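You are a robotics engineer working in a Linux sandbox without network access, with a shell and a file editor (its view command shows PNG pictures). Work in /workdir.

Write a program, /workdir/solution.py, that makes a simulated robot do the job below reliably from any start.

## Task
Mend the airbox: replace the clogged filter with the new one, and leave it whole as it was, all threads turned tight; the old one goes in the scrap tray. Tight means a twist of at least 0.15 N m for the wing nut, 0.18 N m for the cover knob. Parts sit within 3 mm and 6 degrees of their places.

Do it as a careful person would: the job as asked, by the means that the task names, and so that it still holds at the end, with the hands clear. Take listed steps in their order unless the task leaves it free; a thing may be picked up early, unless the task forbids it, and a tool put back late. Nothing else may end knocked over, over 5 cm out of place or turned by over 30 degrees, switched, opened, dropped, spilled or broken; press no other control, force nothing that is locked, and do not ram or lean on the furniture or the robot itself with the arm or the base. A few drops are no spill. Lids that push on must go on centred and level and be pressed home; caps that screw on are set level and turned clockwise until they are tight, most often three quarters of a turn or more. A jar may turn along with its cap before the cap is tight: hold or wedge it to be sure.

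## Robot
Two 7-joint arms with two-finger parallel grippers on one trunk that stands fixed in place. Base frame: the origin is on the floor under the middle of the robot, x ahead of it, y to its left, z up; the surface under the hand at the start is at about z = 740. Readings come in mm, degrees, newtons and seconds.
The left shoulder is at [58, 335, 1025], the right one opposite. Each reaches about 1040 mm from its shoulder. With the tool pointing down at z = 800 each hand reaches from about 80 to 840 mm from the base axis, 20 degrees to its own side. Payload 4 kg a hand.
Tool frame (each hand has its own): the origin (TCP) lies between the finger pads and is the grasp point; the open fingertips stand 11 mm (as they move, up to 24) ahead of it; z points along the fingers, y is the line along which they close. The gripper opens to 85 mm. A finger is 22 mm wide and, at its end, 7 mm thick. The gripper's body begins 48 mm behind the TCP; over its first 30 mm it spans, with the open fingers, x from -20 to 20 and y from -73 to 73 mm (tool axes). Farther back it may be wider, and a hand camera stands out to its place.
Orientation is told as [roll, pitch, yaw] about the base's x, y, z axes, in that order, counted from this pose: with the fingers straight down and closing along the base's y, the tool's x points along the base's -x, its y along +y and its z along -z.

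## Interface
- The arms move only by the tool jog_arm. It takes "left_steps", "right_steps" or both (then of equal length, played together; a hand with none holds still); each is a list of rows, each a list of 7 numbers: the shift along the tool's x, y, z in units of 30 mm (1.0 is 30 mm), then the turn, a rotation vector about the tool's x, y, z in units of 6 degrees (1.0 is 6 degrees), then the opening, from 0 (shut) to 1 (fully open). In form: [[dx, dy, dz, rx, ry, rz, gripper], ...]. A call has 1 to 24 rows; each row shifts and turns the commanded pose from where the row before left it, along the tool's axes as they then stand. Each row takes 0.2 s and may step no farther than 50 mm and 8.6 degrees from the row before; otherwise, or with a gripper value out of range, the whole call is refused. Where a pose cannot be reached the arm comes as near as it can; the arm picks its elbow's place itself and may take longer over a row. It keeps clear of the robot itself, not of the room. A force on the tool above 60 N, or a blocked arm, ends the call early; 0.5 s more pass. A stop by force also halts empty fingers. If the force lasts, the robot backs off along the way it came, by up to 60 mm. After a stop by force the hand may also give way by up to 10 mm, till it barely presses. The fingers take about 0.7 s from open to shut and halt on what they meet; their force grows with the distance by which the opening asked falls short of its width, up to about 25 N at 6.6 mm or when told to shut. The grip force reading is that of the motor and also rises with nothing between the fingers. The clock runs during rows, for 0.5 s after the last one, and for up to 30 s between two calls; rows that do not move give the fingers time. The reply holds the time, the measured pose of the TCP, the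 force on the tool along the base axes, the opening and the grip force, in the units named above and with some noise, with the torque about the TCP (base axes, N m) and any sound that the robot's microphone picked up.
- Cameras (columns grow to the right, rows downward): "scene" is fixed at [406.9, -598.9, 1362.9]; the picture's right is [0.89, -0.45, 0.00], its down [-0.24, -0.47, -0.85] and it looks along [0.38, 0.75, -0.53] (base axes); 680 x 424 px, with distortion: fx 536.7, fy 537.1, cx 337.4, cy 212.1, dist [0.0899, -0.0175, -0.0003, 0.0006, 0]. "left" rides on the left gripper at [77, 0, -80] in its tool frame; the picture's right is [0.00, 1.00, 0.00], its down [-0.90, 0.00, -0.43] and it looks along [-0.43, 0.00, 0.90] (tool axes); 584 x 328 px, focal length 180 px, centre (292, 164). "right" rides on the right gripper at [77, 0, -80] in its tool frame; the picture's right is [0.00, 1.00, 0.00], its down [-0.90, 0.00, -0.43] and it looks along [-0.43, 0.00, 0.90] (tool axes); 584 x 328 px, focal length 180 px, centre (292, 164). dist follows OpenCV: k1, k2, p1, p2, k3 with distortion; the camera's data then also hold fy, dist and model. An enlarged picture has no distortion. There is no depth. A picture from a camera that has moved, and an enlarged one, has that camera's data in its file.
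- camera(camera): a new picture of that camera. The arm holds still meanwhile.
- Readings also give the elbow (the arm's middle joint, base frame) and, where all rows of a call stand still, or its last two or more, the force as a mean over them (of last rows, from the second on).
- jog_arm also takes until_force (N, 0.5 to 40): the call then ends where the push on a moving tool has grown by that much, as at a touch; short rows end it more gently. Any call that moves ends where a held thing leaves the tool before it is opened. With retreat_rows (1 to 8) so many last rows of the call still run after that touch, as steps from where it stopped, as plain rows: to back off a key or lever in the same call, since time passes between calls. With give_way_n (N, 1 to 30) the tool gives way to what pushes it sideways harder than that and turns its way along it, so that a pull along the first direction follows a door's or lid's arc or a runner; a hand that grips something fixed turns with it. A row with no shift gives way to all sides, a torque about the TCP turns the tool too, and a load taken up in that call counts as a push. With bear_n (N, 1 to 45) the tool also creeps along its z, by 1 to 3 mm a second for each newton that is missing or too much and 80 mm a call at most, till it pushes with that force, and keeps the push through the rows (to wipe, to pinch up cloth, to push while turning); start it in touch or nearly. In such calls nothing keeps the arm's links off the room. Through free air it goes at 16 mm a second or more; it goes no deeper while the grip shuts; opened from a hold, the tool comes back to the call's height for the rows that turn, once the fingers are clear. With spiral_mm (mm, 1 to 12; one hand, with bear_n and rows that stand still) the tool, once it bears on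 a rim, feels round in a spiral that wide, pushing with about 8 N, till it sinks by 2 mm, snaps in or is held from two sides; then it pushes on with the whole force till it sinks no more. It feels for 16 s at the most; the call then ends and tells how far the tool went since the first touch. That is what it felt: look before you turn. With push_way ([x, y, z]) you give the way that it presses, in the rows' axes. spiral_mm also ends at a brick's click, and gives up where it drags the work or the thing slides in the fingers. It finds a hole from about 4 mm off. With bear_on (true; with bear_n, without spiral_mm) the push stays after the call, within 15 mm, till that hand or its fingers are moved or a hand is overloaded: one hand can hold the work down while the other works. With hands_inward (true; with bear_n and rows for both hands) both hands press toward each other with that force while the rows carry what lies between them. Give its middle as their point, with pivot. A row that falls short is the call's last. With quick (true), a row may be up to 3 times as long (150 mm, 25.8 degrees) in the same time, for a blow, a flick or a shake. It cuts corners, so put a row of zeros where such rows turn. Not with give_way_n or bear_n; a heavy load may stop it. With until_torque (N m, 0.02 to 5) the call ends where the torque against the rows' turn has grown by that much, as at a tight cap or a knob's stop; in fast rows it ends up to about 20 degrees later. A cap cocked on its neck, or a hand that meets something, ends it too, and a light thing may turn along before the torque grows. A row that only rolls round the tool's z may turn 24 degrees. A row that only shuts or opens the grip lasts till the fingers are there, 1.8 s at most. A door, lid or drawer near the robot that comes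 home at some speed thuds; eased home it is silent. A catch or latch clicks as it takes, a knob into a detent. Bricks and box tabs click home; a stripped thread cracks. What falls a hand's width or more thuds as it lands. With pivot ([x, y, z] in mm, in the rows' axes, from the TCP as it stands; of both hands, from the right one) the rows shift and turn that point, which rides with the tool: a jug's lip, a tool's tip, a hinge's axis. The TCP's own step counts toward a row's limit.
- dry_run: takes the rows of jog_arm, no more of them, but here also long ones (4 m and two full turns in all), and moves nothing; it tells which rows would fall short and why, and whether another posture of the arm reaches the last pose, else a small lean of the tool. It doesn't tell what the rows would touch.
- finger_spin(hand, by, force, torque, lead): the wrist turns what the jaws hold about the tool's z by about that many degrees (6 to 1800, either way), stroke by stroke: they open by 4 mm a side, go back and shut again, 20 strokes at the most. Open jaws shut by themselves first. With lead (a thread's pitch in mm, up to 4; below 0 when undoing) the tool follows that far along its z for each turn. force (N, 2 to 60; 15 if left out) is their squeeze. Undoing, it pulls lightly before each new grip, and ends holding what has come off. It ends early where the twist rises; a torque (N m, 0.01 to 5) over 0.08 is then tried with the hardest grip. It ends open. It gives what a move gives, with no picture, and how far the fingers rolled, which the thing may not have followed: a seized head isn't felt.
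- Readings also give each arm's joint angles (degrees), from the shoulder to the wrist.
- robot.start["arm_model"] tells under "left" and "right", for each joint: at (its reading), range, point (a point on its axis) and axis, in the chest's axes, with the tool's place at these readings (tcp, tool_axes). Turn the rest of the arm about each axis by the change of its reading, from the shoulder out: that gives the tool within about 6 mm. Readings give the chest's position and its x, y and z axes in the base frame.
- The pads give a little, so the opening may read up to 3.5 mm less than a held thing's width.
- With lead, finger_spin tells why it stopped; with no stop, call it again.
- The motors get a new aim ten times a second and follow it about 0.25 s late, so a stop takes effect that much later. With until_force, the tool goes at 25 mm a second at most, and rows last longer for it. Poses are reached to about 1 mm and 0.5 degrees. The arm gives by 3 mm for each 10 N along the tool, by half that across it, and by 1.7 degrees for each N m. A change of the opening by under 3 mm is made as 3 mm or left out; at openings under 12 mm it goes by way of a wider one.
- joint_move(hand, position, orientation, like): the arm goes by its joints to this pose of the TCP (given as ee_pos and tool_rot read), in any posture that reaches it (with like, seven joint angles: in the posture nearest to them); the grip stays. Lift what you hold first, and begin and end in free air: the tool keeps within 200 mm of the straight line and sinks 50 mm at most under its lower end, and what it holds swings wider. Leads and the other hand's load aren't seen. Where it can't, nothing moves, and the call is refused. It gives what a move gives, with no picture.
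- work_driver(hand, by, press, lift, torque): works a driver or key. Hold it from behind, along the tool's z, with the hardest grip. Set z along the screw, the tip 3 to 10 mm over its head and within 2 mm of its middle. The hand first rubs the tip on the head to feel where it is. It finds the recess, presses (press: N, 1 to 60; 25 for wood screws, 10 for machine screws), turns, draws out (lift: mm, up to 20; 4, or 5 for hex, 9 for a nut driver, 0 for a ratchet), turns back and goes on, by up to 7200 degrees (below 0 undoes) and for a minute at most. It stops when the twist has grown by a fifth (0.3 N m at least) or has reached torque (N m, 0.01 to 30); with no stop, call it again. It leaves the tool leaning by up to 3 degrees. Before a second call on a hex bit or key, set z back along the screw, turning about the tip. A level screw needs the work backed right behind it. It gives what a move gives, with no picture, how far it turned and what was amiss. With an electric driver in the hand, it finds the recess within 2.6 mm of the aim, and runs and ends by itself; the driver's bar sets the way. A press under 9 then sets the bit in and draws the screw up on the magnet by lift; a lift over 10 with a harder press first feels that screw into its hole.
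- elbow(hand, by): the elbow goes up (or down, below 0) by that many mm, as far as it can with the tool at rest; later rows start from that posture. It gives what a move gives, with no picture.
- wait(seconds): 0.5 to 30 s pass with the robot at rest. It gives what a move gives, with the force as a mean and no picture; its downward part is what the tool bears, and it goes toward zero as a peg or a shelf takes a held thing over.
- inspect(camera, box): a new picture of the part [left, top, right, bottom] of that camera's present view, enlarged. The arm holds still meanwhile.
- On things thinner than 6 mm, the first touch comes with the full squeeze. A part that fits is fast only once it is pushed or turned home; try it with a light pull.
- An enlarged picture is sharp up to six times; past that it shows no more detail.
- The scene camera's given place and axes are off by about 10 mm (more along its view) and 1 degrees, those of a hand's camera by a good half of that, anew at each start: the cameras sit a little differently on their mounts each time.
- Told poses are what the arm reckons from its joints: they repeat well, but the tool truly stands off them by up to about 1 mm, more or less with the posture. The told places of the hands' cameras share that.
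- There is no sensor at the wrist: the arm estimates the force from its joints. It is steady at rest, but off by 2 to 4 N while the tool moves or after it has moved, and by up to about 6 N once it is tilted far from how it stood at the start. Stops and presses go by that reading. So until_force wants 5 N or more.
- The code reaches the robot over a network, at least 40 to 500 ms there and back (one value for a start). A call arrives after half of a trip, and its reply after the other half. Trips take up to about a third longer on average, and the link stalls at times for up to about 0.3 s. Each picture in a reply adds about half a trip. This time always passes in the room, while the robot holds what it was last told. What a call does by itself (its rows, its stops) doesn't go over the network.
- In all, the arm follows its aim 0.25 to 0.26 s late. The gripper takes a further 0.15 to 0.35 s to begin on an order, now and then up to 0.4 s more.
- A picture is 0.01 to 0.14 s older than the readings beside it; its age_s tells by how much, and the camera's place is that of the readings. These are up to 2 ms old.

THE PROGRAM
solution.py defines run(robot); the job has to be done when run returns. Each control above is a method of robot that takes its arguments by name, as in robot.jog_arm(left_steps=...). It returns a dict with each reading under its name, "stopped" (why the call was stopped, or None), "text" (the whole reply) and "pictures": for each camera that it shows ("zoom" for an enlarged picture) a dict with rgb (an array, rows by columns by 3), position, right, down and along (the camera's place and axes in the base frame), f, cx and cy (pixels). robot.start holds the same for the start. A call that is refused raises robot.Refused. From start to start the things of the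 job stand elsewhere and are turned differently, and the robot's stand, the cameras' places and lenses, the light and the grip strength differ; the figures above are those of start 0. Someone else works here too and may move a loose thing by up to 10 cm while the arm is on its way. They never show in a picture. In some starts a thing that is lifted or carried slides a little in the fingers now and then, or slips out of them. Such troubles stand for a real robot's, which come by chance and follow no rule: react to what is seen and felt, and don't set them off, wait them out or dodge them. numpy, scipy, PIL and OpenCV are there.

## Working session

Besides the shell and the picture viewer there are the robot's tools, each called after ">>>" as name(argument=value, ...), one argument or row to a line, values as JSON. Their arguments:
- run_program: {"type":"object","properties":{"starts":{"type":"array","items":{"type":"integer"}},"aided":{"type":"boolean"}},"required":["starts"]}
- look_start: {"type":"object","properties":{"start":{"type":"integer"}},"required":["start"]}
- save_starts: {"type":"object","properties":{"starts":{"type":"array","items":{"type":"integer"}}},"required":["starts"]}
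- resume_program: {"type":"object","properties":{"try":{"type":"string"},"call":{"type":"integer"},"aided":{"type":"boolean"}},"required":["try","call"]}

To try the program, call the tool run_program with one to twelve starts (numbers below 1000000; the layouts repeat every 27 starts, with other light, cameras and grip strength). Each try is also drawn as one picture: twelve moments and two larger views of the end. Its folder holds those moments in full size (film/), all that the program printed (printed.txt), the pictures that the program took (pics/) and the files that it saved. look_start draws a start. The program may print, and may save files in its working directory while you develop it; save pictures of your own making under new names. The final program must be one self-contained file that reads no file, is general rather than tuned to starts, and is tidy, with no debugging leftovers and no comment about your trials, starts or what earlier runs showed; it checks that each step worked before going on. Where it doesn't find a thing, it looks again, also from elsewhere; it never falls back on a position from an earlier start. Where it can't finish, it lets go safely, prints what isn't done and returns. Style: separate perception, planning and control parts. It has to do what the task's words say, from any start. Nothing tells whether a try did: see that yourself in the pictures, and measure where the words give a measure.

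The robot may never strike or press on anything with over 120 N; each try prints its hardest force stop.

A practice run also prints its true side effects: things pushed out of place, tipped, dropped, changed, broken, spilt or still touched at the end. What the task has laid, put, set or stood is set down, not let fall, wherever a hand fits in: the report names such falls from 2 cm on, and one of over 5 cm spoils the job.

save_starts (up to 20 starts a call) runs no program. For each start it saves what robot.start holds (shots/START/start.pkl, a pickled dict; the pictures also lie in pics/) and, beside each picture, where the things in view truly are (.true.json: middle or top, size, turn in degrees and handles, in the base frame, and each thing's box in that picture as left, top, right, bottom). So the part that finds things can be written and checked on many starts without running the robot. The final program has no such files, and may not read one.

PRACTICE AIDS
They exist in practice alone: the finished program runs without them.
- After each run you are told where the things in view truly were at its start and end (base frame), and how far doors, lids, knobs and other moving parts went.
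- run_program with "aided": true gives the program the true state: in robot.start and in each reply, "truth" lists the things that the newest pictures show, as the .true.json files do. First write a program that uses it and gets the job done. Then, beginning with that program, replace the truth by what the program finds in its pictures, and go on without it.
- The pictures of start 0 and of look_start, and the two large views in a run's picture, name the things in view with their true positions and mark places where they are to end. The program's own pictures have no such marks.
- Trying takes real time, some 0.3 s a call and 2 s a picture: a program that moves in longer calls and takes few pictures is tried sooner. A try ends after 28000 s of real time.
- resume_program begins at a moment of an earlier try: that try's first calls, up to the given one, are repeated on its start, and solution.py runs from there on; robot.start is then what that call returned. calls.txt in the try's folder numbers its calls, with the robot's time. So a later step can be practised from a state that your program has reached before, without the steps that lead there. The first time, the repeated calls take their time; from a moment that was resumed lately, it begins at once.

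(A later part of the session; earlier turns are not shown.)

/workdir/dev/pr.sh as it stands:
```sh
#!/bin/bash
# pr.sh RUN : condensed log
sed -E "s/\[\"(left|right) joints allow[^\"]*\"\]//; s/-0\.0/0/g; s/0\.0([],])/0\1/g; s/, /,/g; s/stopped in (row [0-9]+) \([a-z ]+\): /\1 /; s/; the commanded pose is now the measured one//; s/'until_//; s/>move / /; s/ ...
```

```bash
cd /workdir; sed -i 's/s\/-0\\.0\/0\/g; s\/0\\.0(\[\],\])\/0\\1\/g; /s\/-?0\\.0([],])\/0\\1\/g; /' dev/pr.sh; sed -i 's/ by the amount asked\/\//ZZZ/; s/ZZZ/ by the amount asked\/\/; s\/the force on the tool changed.*\/force\/; s\/(set_aside|survey|scrap|mount)>\/\/; s\/ j7.*[0-9]  $\/\/; s\/ t[0-9]+ \/ \//' dev/pr.sh; cat dev/pr.sh; dev/pr.sh 015 | sed -n '215,$p' | grep -v -E "regrip|>open|travel|unscrew>stroke" | cut -c1-190
```

```text
#!/bin/bash
# pr.sh RUN : condensed log
sed -E "s/\[\"(left|right) joints allow[^\"]*\"\]//; s/-?0\.0([],])/0\1/g; s/, /,/g; s/stopped in (row [0-9]+) \([a-z ]+\): /\1 /; s/; the commanded pose is now the measured one//; s/'until_//; s/>move / /; s/ by the amount asked//; s/the force on the tool changed.*/force/; s/(set_aside|survey|scrap|mount)>//; s/ j7.*[0-9]  $//; s/ t[0-9]+ / /" /workdir/runs/$1*/printed.txt
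#218 l put_down n8 d[0.1,0.5,-37.1] r-0 g0 {force': 8} -> [464.2,50.1,778.3] [0.1,-0.1,100.1] F[0.7,-0.1,0.6] Mz0.11 w15.7
#219 l put_down>shift n15 d[0,0,-17.3] r-0 g0 {force': 6} -> [463.7,50.1,767.5] [0.1,-0.1,100.1] F[-0.2,1.4,0.9] Mz0.01 w15.7 j7 74 STOP row 14 force
#221 l put_down n2 d[0.1,0.1,62.5] r0 g50  -> [463.4,50.6,829.6] [0,-0.1,100.1] F[0.2,1.1,-1.8] Mz0.02 w50.1
done: take off the wing nut
   LOC #225 take_off>find_on_stud>look sealing plate ok shares [0.98] col 1.0 pose [600.02,49.36,820.72,-0.01,0,-88.73] TRUE [600,50] 820.0 -90.0 0
#227 l take_off>grasp n2 d[-0.4,-0.3,-53.5] r0 g60  -> [600.2,48.8,859.1] [0,0,151.3] F[-0.5,1.0,-0.6] Mz0.06 w59.9
#228 l take_off>grasp n3 d[0.4,-0.4,-13.4] r-0 g60 {force': 12} -> [600.1,48.8,845.1] [0,-0.1,151.3] F[-0.3,0.7,-0.5] Mz0.06 w59.9
#229 l take_off>grasp>settle n2 d[0.2,-0.3,0.4] r-0 g60  -> [600.5,49.9,845.4] [0,-0.1,151.3] F[0.1,0.6,-0.8] Mz-0.02 w59.9
#230 l take_off>grasp>settle n2 d[0.1,0.4,0.2] r-0 g60  -> [600,49.0,845.5] [0,-0.1,151.3] F[0.4,1.2,-1.0] Mz0.01 w59.9
#231 l take_off>grasp>shut_on n2 d[0,0,0] r-0 g0  -> [600.1,49.1,845.6] [0,-0.1,151.3] F[0.3,1.2,-1.0] Mz0.03 w42.0
#232 l take_off n14 d[0.1,0,67.3] r-0 g0 {force': 15} -> [599.8,49.5,913.3] [0,-0.1,151.3] F[-0.7,0.5,-0.2] Mz-0.18 w42.0
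   LOC #233 take_off>check_hold sealing plate ok shares [0.97] col 1.0 pose [599.29,49.75,887.36,0,-0.23,152.02] inhand [1.25,-0.04,-25.73,-0.01,-0.02,0.7] TRUE [599.0,50] 887.0 -90.0 0
#236 l put_down n8 d[0.8,0.6,-37.0] r0 g0 {force': 8} -> [540.7,304.1,778.1] [0,-0.3,176.7] F[0,1.1,0.1] Mz-0.02 w42.0
#237 l put_down>shift n15 d[-0.1,0,-17.4] r-0 g0 {force': 6} -> [540.9,304.8,765.6] [0,-0.3,176.8] F[-0.3,1.0,-0.2] Mz0.00 w42.0 j7 41 STOP row 14 force
#239 l put_down n2 d[0.3,0,64.4] r-0 g60  -> [540.3,303.8,830] [0,-0.2,176.8] F[0.2,0.9,-0.6] Mz0.09 w59.9
done: take off the sealing plate
   LOC #241 find_on_table>look scrap tray ok shares [0.94,0.94,0.93] col 0.83 pose [708.77,249.6,730.01,0,0,-75.38] TRUE [710,248.0] 740.0 -75.0 0
   LOC #244 take_off>find_on_stud>look clogged filter ok shares [0.93,0.92,0.54] col 1.0 pose [599.77,49.43,770.02,-0.01,0,-89.81] TRUE [600,50] 770.0 -90.0 0
#246 l take_off>grasp n2 d[0.7,0.4,-66.6] r0 g66  -> [600.6,50.1,847.6] [-0.1,0,90.1] F[-0.8,0.1,-0.1] Mz0.06 w66.1
#247 l take_off>grasp n3 d[-0.7,0.9,-12.6] r0 g66 {force': 12} -> [599.7,48.7,834.9] [-0.1,0,90.1] F[0.1,1.0,-0.1] Mz0.05 w66.1
#248 l take_off>grasp>settle n2 d[0.4,0,0.1] r-0 g66  -> [599.7,48.7,834.9] [-0.1,0,90.1] F[0,0.9,-0.1] Mz0.05 w66.1
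#249 l take_off>grasp>settle n2 d[0.4,0,0.1] r-0 g66  -> [599.3,49.8,835.2] [-0.1,0,90.1] F[0.3,0.2,-0.3] Mz0.12 w66.1
#250 l take_off>grasp>settle n2 d[-0.2,-0.3,-0.1] r-0 g66  -> [600.2,49.5,834.8] [-0.1,-0.1,90.1] F[-0.7,1.0,0] Mz0.00 w66.1
#251 l take_off>grasp>settle n2 d[0,0.3,0.1] r-0 g66  -> [599.2,49.8,835.1] [-0.1,0,90] F[-0.3,0.4,0.2] Mz-0.04 w66.1
#252 l take_off>grasp>settle n2 d[-0.2,-0.3,-0.1] r-0 g66  -> [600.4,49.5,835.1] [-0.1,0,90.1] F[-0.3,0.1,0.3] Mz-0.09 w66.1
#253 l take_off>grasp>shut_on n2 d[0,0,0] r-0 g0  -> [600.3,49.3,835.2] [-0.1,0,90.5] F[0.7,0,0] Mz-0.03 w54.0
#254 l take_off n24 d[0,-0.2,118.0] r-0 g0 {force': 15} -> [599.8,50.1,953.1] [-0.1,0,90.5] F[0.2,-0.1,-2.7] Mz0.00 w54.0
   LOC #255 take_off>check_hold clogged filter ok shares [0.96] col 1.0 pose [600.42,50.17,887.44,0,-0.06,-89.31] inhand [0.39,-0.05,-65.16,0.01,-0.14,-179.85] TRUE [600,50] 888.0 -90.0 0
#258 l put_down n8 d[-1.2,0.6,-37.5] r-0 g0 {force': 8} -> [707.5,249.1,820.7] [0,-0.4,104.9] F[-0.3,1.4,-1.3] Mz0.03 w54.0
#259 l put_down>shift n14 d[-0.1,0,-16.5] r0 g0 {force': 6} -> [708.6,249.3,809.2] [0.1,0,104.3] F[0.4,0.3,1.5] Mz0.01 w54.0 j7 83 STOP row 14 force
#261 l put_down n2 d[0,0.1,45.0] r0 g66  -> [707.8,248.6,854.8] [0.1,0,104.4] F[-0.3,0.4,-1.1] Mz-0.05 w66.4
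done: put the clogged filter in the tray
#262 l bring_near>pick_up>make_room_for>park n3 d[0,0.1,85.2] r0 g66  -> [707.8,248.4,939.1] [0.1,0,104.4] F[-0.3,-0.2,-1.0] Mz0.03 w66.4
   LOC #265 bring_near>pick_up>find_on_table>look new filter ok shares [0.94,0.5,0.45] col 1.0 pose [688.96,-112.79,743.55,0,-0.01,-60.63] TRUE [681.0,-111.0] 740.0 -61.0 0
#268 r bring_near>pick_up>grasp n1 d[-0.1,-0.5,-32.3] r0 g66  -> [689.0,-113.0,817.2] [0,-0.1,119.8] F[0.3,0.4,1.3] Mz-0.02 w66.4
#269 r bring_near>pick_up>grasp n3 d[0.2,-0.1,-12.2] r-0 g66 {force': 12} -> [689.7,-112.1,806.2] [0,-0.1,119.3] F[0.4,0.4,2.6] Mz0.06 w66.4
#270 r bring_near>pick_up>grasp>settle n2 d[-0.1,0.6,-0.7] r-0 g66  -> [689.2,-113.3,804.0] [0,-0.1,119.3] F[1.1,0.7,1.3] Mz0.01 w66.4
#271 r bring_near>pick_up>grasp>settle n2 d[0.3,0,0.6] r-0 g66  -> [689.2,-113.1,805.2] [0,-0.1,119.3] F[0.8,0.8,0.9] Mz0.02 w66.4
#272 r bring_near>pick_up>grasp>shut_on n2 d[0,0,0] r-0 g0  -> [689.2,-112.4,806.2] [0,0,119.2] F[0.8,0.3,2.8] Mz-0.05 w54.0
#273 r bring_near>pick_up>shift n4 d[0,0,25.0] r-0 g0  -> [688.9,-112.7,830.7] [0,0,119.2] F[-0.1,1.1,-1.1] Mz-0.07 w54.0
   LOC #274 bring_near>pick_up>check_hold new filter ok shares [0.94,0.71] col 1.0 pose [693.17,-108.34,767.6,0.04,0.61,-59.81] inhand [2.38,-6.96,-63.01,0.05,0.51,-179.07] TRUE [686.0,-108.
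the new filter left the fingers; looking for it again
#278 r back_off>shift n1 d[0,-0.2,20] r0 g66  -> [585.2,-124.7,871.8] [-0.5,0.2,166.1] F[0.7,1.3,0.7] Mz-0.07 w66.1
   LOC #281 bring_near>pick_up>find_on_table>look new filter NONE shares [0.3,0.28,0.25] col 0.35 pose [597.45,-120.09,745.67,0,0,52.22] TRUE [616.0,-119.0] 740.0 -28.0 0
the new filter is not where it was; looking around
   LOC #283 bring_near>pick_up>find_on_table>search>scan>look new filter ok shares [0.96,0.96,0.5] col 1.0 pose [620.97,-114.08,744.08,0,-0.02,-27.35] TRUE [616.0,-119.0] 740.0 -28.0 0
   LOC #285 bring_near>pick_up>find_on_table>look new filter ok shares [0.94,0.94,0.94] col 1.0 pose [622.31,-115.9,743.63,0,-0.02,-27.23] TRUE [616.0,-119.0] 740.0 -28.0 0
#288 r bring_near>pick_up>grasp n1 d[-0.6,0.7,-32.4] r0 g66  -> [622.9,-116.2,817.3] [0,0,152.7] F[0.1,2.1,0.1] Mz0.00 w66.1
#289 r bring_near>pick_up>grasp n3 d[0.7,0,-12.3] r0 g66 {force': 12} -> [621.8,-116.0,805.6] [0,0,152.7] F[0.2,2.1,-0.4] Mz-0.09 w66.1
#290 r bring_near>pick_up>grasp>settle n2 d[-0.2,-0.2,-0.4] r-0 g66  -> [621.9,-115.9,804.8] [0,0,152.7] F[-0.3,1.9,0] Mz-0.05 w66.1
#291 r bring_near>pick_up>grasp>settle n2 d[-0.2,-0.1,0.1] r-0 g66  -> [622.1,-115.8,805.0] [0,0,152.7] F[-0.2,1.8,0.2] Mz-0.05 w66.1
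#292 r bring_near>pick_up>grasp>shut_on n2 d[0,0,0] r-0 g0  -> [622.4,-115.4,805.0] [0,0,152.7] F[0,1.4,0.2] Mz-0.10 w54.0
#293 r bring_near>pick_up>shift n4 d[0,0,25.0] r-0 g0  -> [622.7,-115.9,830.1] [0,0.1,152.7] F[-0.7,0.5,-1.5] Mz-0.12 w54.0
   LOC #294 bring_near>pick_up>check_hold new filter ok shares [0.83,0.69,0.52] col 1.0 pose [623.55,-109.56,769.45,0.2,2.96,-27.05] inhand [2.49,-7.15,-61.06,0.18,2.86,-179.78] TRUE [619.0,
#297 r bring_near>put_down n8 d[1.2,0.4,-38.9] r0 g0 {force': 8} -> [498.3,-137.2,812.7] [0.1,3.0,-154.6] F[0.3,1.4,-0.4] Mz0.03 w54.0
#298 r bring_near>put_down>shift n14 d[0.9,0,-16.6] r-0 g0 {force': 6} -> [499.1,-136.8,805.1] [0.1,3.0,-154.6] F[-0.6,0.1,0.3] Mz-0.02 w54.0 j7 -7 STOP row 11 force
#300 r bring_near>put_down n2 d[-2.4,0.1,44.9] r0 g66  -> [497.4,-137.3,851.1] [0.1,3.0,-154.6] F[0.2,-0.5,-1.1] Mz-0.05 w66.4
#301 r pick_up>make_room_for>park n3 d[-4.7,0.2,88.8] r-0 g66  -> [498.5,-137.0,940] [0.1,3.0,-154.6] F[0.9,-0.2,-1.4] Mz-0.03 w66.4
   LOC #304 pick_up>find_on_table>look new filter ok shares [0.99,0.99,0.99] col 1.0 pose [495.58,-138.16,739.69,0,0.02,25.82] TRUE [496.0,-138.0] 740.0 26.0 0
#306 l pick_up>grasp n1 d[-0.8,-0.2,-32.0] r0 g66  -> [496.0,-138.4,817.5] [0.4,-0.1,-154.4] F[0,0,-1.2] Mz0.08 w66.4
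#307 l pick_up>grasp n3 d[0.3,-0.5,-12.5] r0 g66 {force': 12} -> [495.4,-138.6,805.3] [0.1,0.3,-154.0] F[-0.7,-0.6,0.3] Mz0.02 w66.4
#308 l pick_up>grasp>settle n2 d[-0.2,-0.2,-0.2] r0 g66  -> [495.3,-138.5,805.4] [0.1,0.3,-154.0] F[-0.9,-0.5,0] Mz0.05 w66.4
#309 l pick_up>grasp>settle n2 d[-0.2,-0.1,-0.2] r0 g66  -> [495.6,-137.5,804.1] [0.1,0.3,-154.0] F[-0.6,0.3,-0.1] Mz0.07 w66.4
#310 l pick_up>grasp>settle n2 d[0.2,0.3,0.5] r0 g66  -> [495.1,-138.5,805.2] [0.1,0.3,-154.0] F[0,0.6,-0.9] Mz0.12 w66.4
#311 l pick_up>grasp>settle n2 d[-0.3,-0.1,-0.1] r0 g66  -> [495.2,-138.4,805.1] [0.1,0.3,-154.0] F[-0.1,0.6,-0.8] Mz0.12 w66.4
#312 l pick_up>grasp>settle n2 d[-0.3,0,-0.1] r0 g66  -> [496.2,-137.6,804.1] [0.1,0.3,-154.0] F[-0.8,0.8,-0.3] Mz0.03 w66.4
#313 l pick_up>grasp>shut_on n2 d[0,0,0] r-0 g0  -> [496.2,-137.6,804.4] [0.1,0.3,-154.0] F[-1.0,0.6,-0.2] Mz0.05 w54.0
#314 l pick_up>shift n4 d[-0.1,0,25.0] r0 g0  -> [496.4,-137.7,830] [0.1,0.3,-153.9] F[-0.8,-0.3,-1.1] Mz-0.01 w54.0
   LOC #315 pick_up>check_hold new filter ok shares [0.98,0.97] col 1.0 pose [495.53,-138.44,765.0,-0.04,0.25,25.88] inhand [1.89,-0.11,-64.71,0.07,0.39,179.79] TRUE [496.0,-138.0] 765.0 26.
   LOC #318 lower_onto_stud>check_hold new filter ok shares [0.94,0.64,0.64] col 1.0 pose [600.2,49.06,887.56,-0.17,-0.09,-89.85] inhand [1.48,-0.22,-64.52,0.19,0.07,179.77] TRUE [600,49.0] 
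#319 l lower_onto_stud n1 d[0.1,0.1,0.4] r0 g0  -> [599.8,48.0,952.7] [0.3,0.2,90.4] F[-0.5,-0.6,-2.0] Mz0.01 w54.0
#320 l lower_onto_stud n24 d[0.5,-0.6,-94.4] r-0 g0 {force': 8} -> [599.5,47.9,858.9] [0.3,0.3,90.4] F[0,0.4,0] Mz0.17 w54.0
#321 l lower_onto_stud n4 d[0.1,-0.1,-15.7] r-0 g0 {force': 8} -> [599.7,47.2,843.3] [0.3,0.3,90.4] F[-0.2,0.9,-1.1] Mz-0.04 w54.0
#322 l lower_onto_stud>settle n2 d[0.8,-0.3,-0.5] r-0 g0  -> [600.5,48.6,843.1] [0.3,0.3,90.4] F[0,0.1,-0.9] Mz0.02 w54.0
#323 l lower_onto_stud>settle n2 d[0,0.2,-0.3] r-0 g0  -> [600.5,48.5,843.1] [0.3,0.3,90.4] F[0,0.1,-0.9] Mz0.02 w54.0
#324 l lower_onto_stud>settle n2 d[0,0.2,-0.3] r-0 g0  -> [600.5,48.5,843.1] [0.3,0.3,90.4] F[-0.1,0.1,-0.9] Mz0.02 w54.0
#325 l lower_onto_stud>settle n2 d[0,0.2,-0.3] r-0 g0  -> [599.2,48.7,842.1] [0.3,0.3,90.4] F[-1.1,0.3,-1.5] Mz-0.06 w54.0
#326 l lower_onto_stud>settle n2 d[-0.1,-0.6,0.3] r-0 g0  -> [600,48.5,842.3] [0.3,0.2,90.4] F[-0.7,0.3,-1.3] Mz-0.09 w54.0
#327 l lower_onto_stud>shift n9 d[0,0,-8.8] r0 g0 {force': 7} -> [599.7,48.6,834.6] [0.2,0.2,90.4] F[-1.8,0.7,1.4] Mz0.12 w54.0
#328 l open n2 d[0,0,0] r-0 g66  -> [599.8,48.4,833.4] [0.2,0.3,90.4] F[-1.4,0.4,0.9] Mz0.10 w66.4
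#329 l mount n3 d[-0.4,0.3,79.6] r-0 g66  -> [599.7,48.6,913.2] [0.2,0.2,90.4] F[-0.3,-0.4,-1.3] Mz0.03 w66.4
   LOC #331 find_on_stud>look new filter ok shares [0.96,0.56,0.53] col 1.0 pose [600.01,49.01,770.16,0,-0.01,-89.68] TRUE [600,49.0] 770.0 -90.0 0
done: fit the new filter
   LOC #334 pick_up>find_on_table>look sealing plate ok shares [0.97] col 1.0 pose [540.47,304.68,740.3,0,-0.01,177.61] TRUE [540,305.0] 740.0 -65.0 0
#336 l pick_up>grasp n2 d[0.5,-0.1,-50.7] r0 g60  -> [540.1,304.3,776.9] [-0.2,-0.1,177.9] F[0.2,0.6,0.8] Mz0.03 w60.5
#337 l pick_up>grasp n3 d[-0.4,-0.4,-11.9] r-0 g60 {force': 12} -> [541.1,305.2,766.2] [0.1,0.4,177.3] F[0.9,0,-2.5] Mz-0.11 w60.5
#338 l pick_up>grasp>settle n2 d[0.4,0.3,-0.7] r0 g60  -> [540.8,305.2,765.9] [0,0.4,177.4] F[0.6,0.6,-2.1] Mz-0.10 w60.5
#339 l pick_up>grasp>settle n2 d[0.2,0.3,-0.5] r0 g60  -> [540.4,304.2,764.8] [0,0.4,177.4] F[-0.1,1.6,-1.4] Mz-0.11 w60.5
#340 l pick_up>grasp>settle n2 d[0,-0.3,0.1] r0 g60  -> [540.4,304.3,764.8] [0,0.4,177.4] F[-0.1,1.6,-1.4] Mz-0.12 w60.5
#341 l pick_up>grasp>shut_on n2 d[0,0,0] r-0 g0  -> [540.5,304.9,764.9] [0,0.4,177.4] F[0.2,1.1,-1.5] Mz-0.17 w42.0
#342 l pick_up>shift n4 d[-0.2,0,25.0] r0 g0  -> [540.6,305.0,789.6] [0,0.4,177.3] F[-1.0,1.6,-2.3] Mz0.06 w42.0
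   LOC #343 pick_up>check_hold sealing plate ok shares [0.95] col 1.0 pose [540.12,304.93,764.58,0.05,-0.42,177.63] inhand [1.29,-0.01,-25.04,0.05,-0.71,0.24] TRUE [540,305.0] 765.0 -65.0 0
   LOC #346 lower_onto_stud>check_hold sealing plate ok shares [0.97] col 1.0 pose [601.23,48.79,888.31,0.43,0.16,150.33] inhand [1.29,-0.02,-25.02,0.06,-0.56,0.24] TRUE [601.0,49.0] 888.0 -
#347 l lower_onto_stud n1 d[0.2,-0.1,0.8] r-0 g0  -> [601.2,49.6,913.9] [-0.1,0.7,149.7] F[-1.6,0.4,-1.4] Mz-0.14 w42.0
#348 l lower_onto_stud n2 d[0.1,0.6,-6.9] r0 g0 {force': 8} -> [601.2,49.8,908.1] [0,0.8,149.8] F[0.3,0.4,-1.0] Mz-0.01 w42.0
#349 l lower_onto_stud>settle n2 d[0,0.4,-0.6] r-0 g0  -> [600.7,48.7,906.7] [0,0.7,149.8] F[0.1,1.3,-1.2] Mz-0.03 w42.0
#350 l lower_onto_stud>settle n2 d[0.1,-0.3,0.2] r-0 g0  -> [600.7,48.6,907.8] [0,0.8,149.8] F[0.4,1.1,-0.7] Mz-0.10 w42.0
#351 l lower_onto_stud>settle n2 d[0.1,-0.4,-0.5] r-0 g0  -> [601.4,49.6,907.6] [0,0.7,149.8] F[-0.2,1.4,-0.3] Mz-0.06 w42.0
#352 l lower_onto_stud>settle n2 d[0.2,0.4,-0.3] r-0 g0  -> [600.7,48.7,906.3] [0,0.7,149.8] F[-0.3,1.9,-0.5] Mz-0.05 w42.0
#353 l lower_onto_stud>settle n2 d[0.1,-0.3,0.4] r-0 g0  -> [600.3,50.2,907.5] [0,0.8,149.8] F[-0.3,1.2,-0.5] Mz-0.06 w42.0
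#354 l lower_onto_stud>shift n10 d[0.1,0,-9.5] r-0 g0 {force': 7} -> [600.3,49.8,898.3] [0,0.6,149.8] F[0,-0.4,-0.1] Mz-0.01 w42.0
#355 l lower_onto_stud n8 d[-0.6,0.3,-28.3] r0 g0 {force': 8} -> [601.3,48.9,870.1] [0.1,0.6,149.8] F[-0.3,0.3,-0.1] Mz0.07 w42.0
#356 l lower_onto_stud>settle n2 d[0.3,0,0] r0 g0  -> [601.4,49.0,870.4] [0,0.6,149.8] F[-0.4,0.3,-0.1] Mz0.06 w42.0
#357 l lower_onto_stud>settle n2 d[0.3,0.1,-0.2] r-0 g0  -> [601.4,49.0,870.4] [0,0.6,149.8] F[-0.3,0.3,0] Mz0.06 w42.0
#358 l lower_onto_stud>settle n2 d[0.3,0.1,-0.2] r-0 g0  -> [600.7,49.5,870.5] [0,0.6,149.8] F[-0.7,0.7,-1.7] Mz0.14 w42.0
#359 l lower_onto_stud>settle n2 d[-0.2,0.1,-0.3] r-0 g0  -> [600.7,49.6,870.3] [0,0.6,149.8] F[-0.7,0.7,-1.8] Mz0.13 w42.0
#360 l lower_onto_stud>settle n2 d[-0.2,0.2,-0.2] r-0 g0  -> [601.4,49.2,868.8] [0.1,0.6,149.8] F[-0.8,-0.3,-1.1] Mz0.05 w42.0
#361 l lower_onto_stud>shift n8 d[0.1,0,-7.8] r0 g0 {force': 7} -> [600.6,48.9,865.7] [0,0.6,149.8] F[-1.5,0.2,-1.6] Mz-0.08 w42.0 j7 18 STOP row 8 force
#362 l lower_onto_stud n2 d[0,0,0] r-0 g0 {'bear_n': 8,'spiral_mm': 3} -> [600.8,48.9,844.7] [0,0.3,149.9] F[-0.2,0.4,0.3] Mz0.09 w42.0 j7 18 STOP row 2 it sank and bears again,or is held fr
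#363 l open n2 d[0,0,0] r-0 g60  -> [600.8,49.0,844.6] [0,0.3,149.9] F[0.2,0.2,0] Mz0.09 w59.9
#364 l mount n2 d[-0.4,0,68.4] r-0 g60  -> [601.3,49.0,911.8] [0,0.3,149.9] F[0.8,-0.9,-0.3] Mz-0.06 w59.9
   LOC #366 find_on_stud>look sealing plate ok shares [0.97] col 1.0 pose [600.81,49.07,820.41,0,-0.02,149.85] TRUE [601.0,50] 820.0 -92.0 0
done: fit the sealing plate
   LOC #370 pick_up>find_on_table>look wing nut ok shares [0.85,0.45,0.44] col 1.0 pose [464.39,49.09,741.88,0,0,77.39] TRUE [464.0,50] 740.0 -103.0 0
#372 l pick_up>grasp n2 d[-0.4,0.2,-43.4] r0 g50  -> [464.3,48.8,787.2] [-0.1,0,77.4] F[0.3,0.1,-1.8] Mz-0.07 w50.1
#373 l pick_up>grasp n5 d[0.3,0,-21.2] r-0 g50 {force': 12} -> [464.3,49.4,765.5] [0,-0.1,77.4] F[-0.4,0.1,0.4] Mz-0.01 w50.1
#374 l pick_up>grasp>shut_on n2 d[0,0,0] r-0 g0  -> [464.2,49.5,765.6] [0,-0.1,77.4] F[-0.4,0.2,0.5] Mz-0.01 w16.8
#375 l pick_up>shift n4 d[0,0,25.0] r0 g0  -> [464.8,49.7,791.1] [0,-0.1,77.4] F[0.2,1.3,-1.1] Mz-0.05 w16.8
   LOC #376 pick_up>check_hold wing nut ok shares [0.92,0.44,0.31] col 1.0 pose [465.08,48.47,766.27,0.07,0.27,77.2] inhand [-0.37,-0.06,-24.54,0.02,0.35,-0.28] TRUE [465.0,50] 765.0 -103.0 
the wing nut left the fingers; looking for it again
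#380 l back_off>shift n1 d[0,0.1,20] r-0 g50  -> [501.0,50.3,930.2] [0.3,0,120.5] F[-1.2,0.1,-2.2] Mz-0.08 w50.1
   LOC #382 pick_up>find_on_table>look wing nut ok shares [0.91,0.44,0.42] col 1.0 pose [491.99,50.55,741.36,0,0,71.12] TRUE [492.0,52.0] 740.0 -109.0 0
#384 l pick_up>grasp n2 d[-0.4,-0.4,-44.1] r-0 g50  -> [491.4,50.1,786.1] [0.3,0.2,70.9] F[-0.5,1.4,-0.5] Mz0.02 w50.1
#385 l pick_up>grasp n5 d[0.7,-0.5,-20.1] r0 g50 {force': 12} -> [491.6,50.2,767.0] [-0.1,-0.1,71.4] F[0,0.3,-1.0] Mz-0.04 w50.1
#386 l pick_up>grasp>settle n2 d[0.3,-0.2,-0.6] r-0 g50  -> [492.1,51.3,765.6] [0,-0.1,71.4] F[-0.3,-0.2,-0.3] Mz-0.12 w50.1
#387 l pick_up>grasp>settle n2 d[-0.4,-0.1,0.2] r-0 g50  -> [491.9,50.3,766.9] [-0.1,-0.1,71.4] F[-0.8,-0.3,-1.3] Mz-0.10 w50.1
#388 l pick_up>grasp>settle n2 d[0.2,0,-0.5] r-0 g50  -> [491.6,50.2,765.6] [-0.1,-0.1,71.4] F[0,-0.6,-1.2] Mz-0.06 w50.1
#389 l pick_up>grasp>settle n2 d[0.3,-0.2,0.2] r-0 g50  -> [492.4,50.3,765.7] [0,-0.1,71.4] F[0.5,-0.9,0.2] Mz-0.09 w50.1
#390 l pick_up>grasp>settle n2 d[0.1,0.3,0.2] r-0 g50  -> [492.5,50.2,766.0] [-0.1,-0.1,71.4] F[0.5,-0.9,0.2] Mz-0.08 w50.1
#391 l pick_up>grasp>shut_on n2 d[0,0,0] r-0 g0  -> [492.6,50.3,765.9] [-0.1,-0.1,71.4] F[0.5,-0.9,0.2] Mz-0.09 w16.8
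#392 l pick_up>shift n4 d[0,0,25.0] r-0 g0  -> [491.7,50.6,790.9] [-0.1,-0.1,71.4] F[1.1,2.6,-1.4] Mz-0.11 w16.8
   LOC #393 pick_up>check_hold wing nut ok shares [0.93,0.42,0.38] col 1.0 pose [492.31,50.22,765.53,0.23,0.12,70.8] inhand [0.23,-0.08,-25.17,0.26,0.27,-0.63] TRUE [493.0,51.0] 765.0 -109.0
   LOC #396 lower_onto_stud>check_hold wing nut ok shares [0.88] col 1.0 pose [601.35,49.77,888.73,0.24,0.24,-119.85] inhand [-0.36,-0.1,-24.57,0.35,0.76,-0.53] TRUE [601.0,49.0] 887.0 60.0 
#397 l lower_onto_stud n1 d[0.3,-0.4,-1.4] r0 g0  -> [600.2,49.9,912.1] [-0.5,-0.4,-119.4] F[-0.6,0.1,0.7] Mz-0.04 w16.8
#398 l lower_onto_stud n2 d[0.3,0.2,-5.5] r0 g0 {force': 8} -> [599.3,48.9,906.2] [-0.6,-1.0,-119.4] F[-0.5,0,0.2] Mz0.06 w16.8
#399 l lower_onto_stud>settle n2 d[-0.7,0.3,0.2] r0 g0  -> [601.0,49.3,906.6] [-0.5,-0.9,-119.4] F[-0.8,-0.8,-0.7] Mz-0.05 w16.8
#400 l lower_onto_stud>settle n2 d[0.1,-0.4,0] r0 g0  -> [600.1,49.9,906.8] [-0.5,-0.9,-119.4] F[-0.6,-0.4,-1.2] Mz-0.02 w16.8
#401 l lower_onto_stud>settle n2 d[0.1,0.2,-0.1] r0 g0  -> [600.1,49.9,906.6] [-0.5,-0.9,-119.4] F[-0.5,-0.5,-1.2] Mz-0.02 w16.8
#402 l lower_onto_stud>settle n2 d[0.1,0.2,0] r0 g0  -> [600.6,49.4,906.6] [-0.5,-0.9,-119.4] F[-1.1,-0.1,-1.3] Mz-0.09 w16.8
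#403 l lower_onto_stud>settle n2 d[0,-0.2,0] r-0 g0  -> [600.6,49.4,906.8] [-0.5,-0.9,-119.4] F[-1.1,-0.1,-1.4] Mz-0.08 w16.8
#404 l lower_onto_stud>shift n10 d[-0.1,0.1,-9.2] r-0 g0 {force': 7} -> [600.3,49.0,898.3] [-0.5,-0.9,-119.4] F[-0.9,1.9,-0.5] Mz0.05 w16.8
#405 l lower_onto_stud n8 d[-0.8,-0.1,-28.7] r0 g0 {force': 8} -> [600.4,49.3,868.7] [-0.5,-1.0,-119.4] F[-0.9,0.9,0] Mz0.06 w16.8
#406 l lower_onto_stud>settle n2 d[-0.1,-0.1,0.5] r0 g0  -> [600.4,49.4,869.1] [-0.5,-0.9,-119.4] F[-1.0,0.9,0.1] Mz0.05 w16.8
#407 l lower_onto_stud>settle n2 d[-0.1,-0.1,0.3] r0 g0  -> [600.5,49.3,870.2] [-0.5,-0.9,-119.4] F[-1.4,1.0,0.1] Mz0.00 w16.8
#408 l lower_onto_stud>settle n2 d[-0.1,-0.2,-0.4] r-0 g0  -> [599.9,49.9,869.3] [-0.5,-0.9,-119.4] F[-0.3,1.1,-0.2] Mz0.00 w16.8
#409 l lower_onto_stud>settle n2 d[0.1,0.3,0.2] r0 g0  -> [599.9,50.1,869.1] [-0.5,-0.9,-119.4] F[-0.3,1.0,-0.1] Mz0.00 w16.8
#410 l lower_onto_stud>settle n2 d[0.2,0.4,0.3] r-0 g0  -> [600.4,49.6,869.7] [-0.5,-1.0,-119.4] F[0.1,0.8,-0.7] Mz-0.07 w16.8
#411 l lower_onto_stud>shift n10 d[-0.2,0.1,-9.1] r0 g0 {force': 7} -> [600.6,49.8,867.3] [-0.5,-0.9,-119.4] F[-0.3,1.1,-0.7] Mz-0.06 w16.8 j7 -65 STOP row 9 force
#412 l lower_onto_stud n2 d[0,0,0] r-0 g0 {'bear_n': 8,'spiral_mm': 3} -> [600.2,50.5,862.6] [-1.0,-1.1,-119.4] F[-0.7,0.4,-0.4] Mz0.04 w16.8 j7 -65 STOP row 2 it sank and bears again,or is 
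#413 l start_thread n22 d[-0.6,2.5,-2.1] r-176 g0  -> [598.9,49.0,861.9] [-0.8,-0.9,64.5] F[-3.5,1.4,2.8] Mz0.05 w16.8
#414 l start_thread>shift n4 d[0.1,-0.1,4.0] r0 g0  -> [598.9,49.0,861.9] [-0.7,-0.9,64.6] F[-2.3,0,-4.6] Mz0.00 w16.8
#415 l open n2 d[0,0,0] r-0 g50  -> [598.9,49.0,861.8] [-0.8,-0.9,64.6] F[-0.3,0.5,-0.2] Mz0.01 w50.1
#423 l screw_down>stroke>spin n10 d[0,0,0] r-182 g0 {torque': 0.25} -> [598.9,49.0,862.7] [-1.0,-0.9,61.8] F[-1.8,-2.5,0.1] Mz0.00 w16.8
#429 l screw_down>stroke>spin n9 d[0,0,0] r-180 g0 {torque': 0.25} -> [599.4,49.2,861.8] [-0.8,-0.8,62.1] F[-4.9,-1.3,-0.5] Mz-0.03 w16.8
#437 l screw_down>stroke>spin n10 d[0,0,0] r-180 g0 {torque': 0.25} -> [599.3,49.5,861.7] [-1.0,-1.3,62.2] F[-4.0,1.3,-1.2] Mz0.08 w16.8
#442 l screw_down>stroke>spin n10 d[0,0,0] r-180 g0 {torque': 0.25} -> [599.2,49.5,861.4] [-1.0,-0.8,62.1] F[-3.2,-2.8,-0.6] Mz-0.10 w16.8
#448 l screw_down>stroke>spin n9 d[0,0,0] r-180 g0 {torque': 0.25} -> [599.4,49.4,860.2] [-0.9,-1.0,61.9] F[-1.8,-2.5,-0.1] Mz0.08 w16.8
#453 l screw_down>stroke>spin n9 d[0,0,0] r-180 g0 {torque': 0.25} -> [599.4,49.7,860.5] [-0.4,1.4,-172.1] F[-0.3,-1.2,-1.7] Mz-0.11 w16.8 j7 -25 STOP row 4 the torque grew 
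#454 l screw_down n3 d[0,0,0] r-0 g0  -> [599.3,49.7,860.5] [-0.3,1.5,-172.0] F[0,-0.7,-1.8] Mz-0.11 w16.8
#455 l screw_down>spin n10 d[0,0,0] r-15 g0 {torque': 0.2} -> [599.3,49.6,860.5] [-0.7,1.4,173.1] F[-0.8,0.5,-0.4] Mz-0.17 w16.8
#456 l screw_down n3 d[0,0,0] r-0 g0  -> [599.3,49.6,860.5] [-0.7,1.4,173.1] F[-0.7,0.4,-0.4] Mz-0.17 w16.8
#457 l screw_down>spin n10 d[0,0,0] r-15 g0 {torque': 0.2} -> [599.3,49.6,860.5] [-0.8,1.4,171.4] F[-1.7,0.3,-0.9] Mz0.15 w16.8 j7 -10 STOP row 3 the torque grew 
#458 l screw_down n3 d[0,0,0] r-0 g0  -> [599.3,49.6,860.5] [-0.8,1.4,171.4] F[-1.6,0.4,-0.9] Mz0.15 w16.8
#459 l screw_down>spin n10 d[0,0,0] r-15 g0 {torque': 0.2} -> [599.3,49.6,860.4] [-1.1,1.1,156.6] F[-0.4,0.8,-1.3] Mz0.04 w16.8
#461 l mount n2 d[-1.0,-1.0,52.6] r-0 g50  -> [599.5,49.4,912.4] [-1.1,1.1,156.6] F[-1.0,-0.8,-0.6] Mz0.13 w49.6
   LOC #463 find_on_stud>look wing nut ok shares [0.9,0.29,0.26] col 1.0 pose [600.5,50.14,834.43,0,0,161.04] TRUE [600,50] 834.0 -19.0 0
stopping: the wing nut is not home
#465 l give_up n1 d[-0.1,0,25.6] r-0 g62  -> [599.8,49.2,939.2] [0,0.2,-143.6] F[-0.8,-1.1,-2.3] Mz-0.06 w61.6
#467 r give_up n1 d[0,0,0] r-0 g78  -> [350.6,-399.6,1030.7] [0,-0.1,168.6] F[0.4,0.1,-0.7] Mz0.00 w78.4
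not done: fit the wing nut; fit the cover; fit the cover knob
real seconds 708
```

```bash
cd /workdir/dev; wc -l p*.py dbg.py; cat build.sh; cat p0_geometry.py p1_parts.py
```

```text
  144 p0_geometry.py
   91 p1_parts.py
  275 p2_perception.py
  181 p3_planning.py
  115 p4_control.py
  453 p5_job.py
   44 dbg.py
 1303 total
#!/bin/bash
# build.sh [extra files]: the program, with development logging and extras appended if any are named
cd /workdir/dev
cat p0_geometry.py p1_parts.py p2_perception.py p3_planning.py p4_control.py p5_job.py "$@" > ../solution.py
python3 -m pyflakes ../solution.py 2>/dev/null; python3 -c "import ast;ast.parse(open('/workdir/solution.py').read())"; wc -l ../solution.py
"""Mend the airbox: replace its clogged filter and put it together again.

From the bottom up the stud carries the filter, the sealing plate, the wing nut, the cover and the knob.  The hand
nearest to the airbox does all the work on the stud; the other one passes the filters where that hand can't reach.

Lengths are in mm, angles in degrees.  A pose is a 4 x 4 matrix in the base frame.  A part's frame has its origin in
the middle of its underside, x along its length and z up.  A hand's frame has its origin at the TCP and is the tool
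frame turned half round its y: z points up the fingers, so that a hand and the part it holds have the same axes.
"""
import math
from dataclasses import dataclass, field
from functools import cached_property

import cv2
import numpy as np
from scipy import ndimage
from scipy.spatial import ConvexHull
from scipy.spatial.transform import Rotation


class Trouble(Exception):
    """A step did not work, and the job can't go on."""


class Mishap(Trouble):
    """A part was missed or has slipped; it has to be looked for and taken again."""


# ======================================================================================================================
# Geometry
# ======================================================================================================================

def wrap(angle, period=360.0):
    return (angle + period / 2) % period - period / 2


def heading(angle):
    return np.array([math.cos(math.radians(angle)), math.sin(math.radians(angle))])


def bearing(vector):
    return math.degrees(math.atan2(vector[1], vector[0]))


def length(vector):
    return float(np.linalg.norm(vector))


def turn(vector):
    return Rotation.from_rotvec(vector, degrees=True).as_matrix()


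def frame(position, rotation):
    pose = np.eye(4)
    pose[:3, :3], pose[:3, 3] = rotation, position
    return pose


def level_pose(xy, z, yaw):
    return frame([xy[0], xy[1], z], turn([0, 0, yaw]))


def nudge(step):
    """The pose change for a shift and a rotation vector, given as six numbers."""
    return frame(step[:3], turn(step[3:]))


def steps_of(change):
    """The six numbers that nudge takes for this pose change."""
    return np.concatenate([change[:3, 3], Rotation.from_matrix(change[:3, :3]).as_rotvec(degrees=True)])


def moved(pose, dx=0.0, dy=0.0, dz=0.0):
    return frame(pose[:3, 3] + [dx, dy, dz], pose[:3, :3])


def at_height(pose, z):
    return moved(pose, dz=z - pose[2, 3])


def apply(pose, points):
    return np.asarray(points) @ pose[:3, :3].T + pose[:3, 3]


def inverse(pose):
    return frame(-pose[:3, :3].T @ pose[:3, 3], pose[:3, :3].T)


def xy_of(pose):
    return pose[:2, 3]


def yaw_of(pose):
    return bearing([pose[0, 0] + pose[1, 1], pose[1, 0] - pose[0, 1]])


def tilt_of(pose):
    return math.degrees(math.acos(min(1.0, max(-1.0, pose[2, 2]))))


def stadium(long, wide, count=16):
    """The outline of an oval with straight sides; a circle where it is as long as wide."""
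    arc = np.array([heading(a) for a in np.linspace(-90, 90, count + 1)]) * wide / 2 + [(long - wide) / 2, 0]
    return np.vstack([arc, -arc])


def rectangle(x0, x1, y0, y1):
    return np.array([[x0, y0], [x1, y0], [x1, y1], [x0, y1]], float)


def lifted(outline, z):
    return np.column_stack([outline, np.full(len(outline), float(z))])


def prism(outline, z0, z1):
    return np.vstack([lifted(outline, z0), lifted(outline, z1)])


def along_line(line, spacing):
    """Evenly spaced points on a closed line, and its direction at each of them."""
    sides = np.roll(line, -1, axis=0) - line
    sizes = np.linalg.norm(sides, axis=1)
    ends = np.cumsum(sizes)
    marks = np.arange(spacing / 2, ends[-1], spacing)
    index = np.searchsorted(ends, marks)
    tangents = sides[index] / sizes[index, None]
    return line[index] + tangents * (marks - ends[index] + sizes[index])[:, None], tangents


def planes_of(corners):
    """The half spaces (n . p + d <= 0) of the convex hull of some corners."""
    return np.unique(ConvexHull(corners).equations.round(5), axis=0)


def hidden_by(planes, points, eye):
    """Which points have this convex solid between them and the eye."""
    start = points @ planes[:, :3].T + planes[:, 3] + 0.25
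    slope = (eye - points) @ planes[:, :3].T
    crossing = -start / np.where(np.abs(slope) < 1e-9, 1e-9, slope)
    enter = np.where(slope < 0, crossing, 0.0).max(axis=1)
    leave = np.where(slope >= 0, crossing, 1.0).min(axis=1)
    return np.maximum(enter, 0.0) < np.minimum(leave, 1.0)


# ======================================================================================================================
# The things of the job
# ======================================================================================================================

TABLE = 740.0
STUD_TOP = 138.0            # over the table
TRAY_FLOOR = 4.0


@dataclass(eq=False)
class Part:
    name: str
    solids: list            # convex pieces, each given by its corners
    lines: list = ()        # closed lines that show as edges in a picture
    colour: str = None      # what its top looks like; bare metal mirrors whatever is around
    period: float = 180.0   # the turn after which it looks the same; 0 for a round one
    seat: float = 0.0       # its underside over the table, when it is home on the stud
    width: float = 0.0      # between the pads
    opening: float = 0.0    # of the jaws, to come and go
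    grip: float = 0.0       # the TCP over its underside
    ledges: tuple = ()      # heights of its underside at which it can catch on its way down the stud
    pitch: float = 0.0      # of its thread
    stroke: float = 0.0     # how far one grip turns it
    planes: list = field(init=False)

    def __post_init__(self):
        corners = np.vstack(self.solids)
        self.height = corners[:, 2].max()
        self.radius = np.linalg.norm(corners[:, :2], axis=1).max()
        self.planes = [planes_of(solid) for solid in self.solids]
        samples = [along_line(line, self.radius / 18) for line in self.lines]
        if samples:
            self.points, self.tangents = (np.vstack(column) for column in zip(*samples))

    def planes_at(self, pose):
        return [planes @ inverse(pose) for planes in self.planes]


def circle(radius, z):
    return lifted(stadium(2 * radius, 2 * radius), z)


def knob_outline():
    angles = np.arange(0, 360, 2.5)
    off_lobe = np.radians(wrap(angles, 60))
    lobe = 13.5 * np.cos(off_lobe) + np.sqrt(np.maximum(4.78 ** 2 - (13.5 * np.sin(off_lobe)) ** 2, 0))
    return np.array([heading(a) for a in angles]) * np.maximum(lobe, 14.3)[:, None]


def wing_face(end, y):
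    profile = [(6.2, 10), (10.4, 17), (15.8, 18), (18.9, 15.7), (18.9, 8), (9.2, 1.2), (6.2, 1.2)]
    return np.array([(end * x, y, z) for x, z in profile])


def filter_part(name, colour):
    outline = stadium(88, 54)
    return Part(name, [prism(outline, 0, 50)], [lifted(outline, 50), circle(12.5, 50), lifted(outline, 0)], colour,
                seat=30, width=54, opening=66, grip=65, ledges=(34,))


NEW_FILTER = filter_part('new filter', 'red')
OLD_FILTER = filter_part('clogged filter', None)
PLATE = Part('sealing plate', [prism(stadium(42, 42), 0, 10)], [circle(21, 10), circle(4.5, 10), circle(21, 0)],
             period=0, seat=80, width=42, opening=60, grip=25, ledges=(STUD_TOP, 101))
NUT = Part('wing nut', [prism(stadium(16.7, 16.7), 0, 10)]
           + [np.vstack([wing_face(end, -1.75), wing_face(end, 1.75)]) for end in (-1, 1)],
           [circle(8.3, 10), circle(4.2, 10)] + [wing_face(end, y) for end in (-1, 1) for y in (-1.75, 1.75)],
           seat=90, width=17, opening=50, grip=26, ledges=(STUD_TOP, 101), pitch=1.25, stroke=180)
COVER = Part('cover', [prism(stadium(112, 78), 0, 84), prism(stadium(66, 38), 80, 98)],
             [lifted(stadium(112, 78), 84), lifted(stadium(66, 38), 98), lifted(stadium(112, 78), 0)], 'olive',
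             seat=30, width=38, opening=56, grip=108, ledges=(54, 34))
KNOB = Part('cover knob', [prism(stadium(29, 29), 0, 20)], [lifted(knob_outline(), 20)], 'black',
            period=60, seat=128, width=33, opening=52, grip=26, ledges=(STUD_TOP,), pitch=1.0, stroke=240)
TRAY = Part('scrap tray', [prism(rectangle(-80, 80, -65, 65), 0, 30)],
            [lifted(rectangle(-80, 80, -65, 65), z) for z in (0, 30)], 'red')
BASE = Part('airbox', [prism(rectangle(-74, 74, -54, 54), 0, 10), prism(stadium(114, 82), 0, 34),
                       prism(rectangle(-40, 40, 50, 134), 0, 92), prism(stadium(8.5, 8.5), 0, STUD_TOP)])
STACK = (KNOB, COVER, NUT, PLATE)


def finger_solids(opening):
    """The fingers and the gripper's body in the hand's frame, a little oversize."""
    tip = -24.5 + 13.0 * (opening / 85) ** 3
    solids = [prism(rectangle(-24, 24, -75, 75), tip + 50, 110)]
    for side in (-1, 1):
        inner, outer, link = side * opening / 2, side * (opening / 2 + 14), side * (opening / 2 + 38)
        solids.append(prism(rectangle(-11.5, 11.5, inner, outer), tip + 2, tip + 50))
        solids.append(prism(rectangle(-18, 18, inner + 3 * side, link), tip + 38, tip + 60))
    return solids
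```

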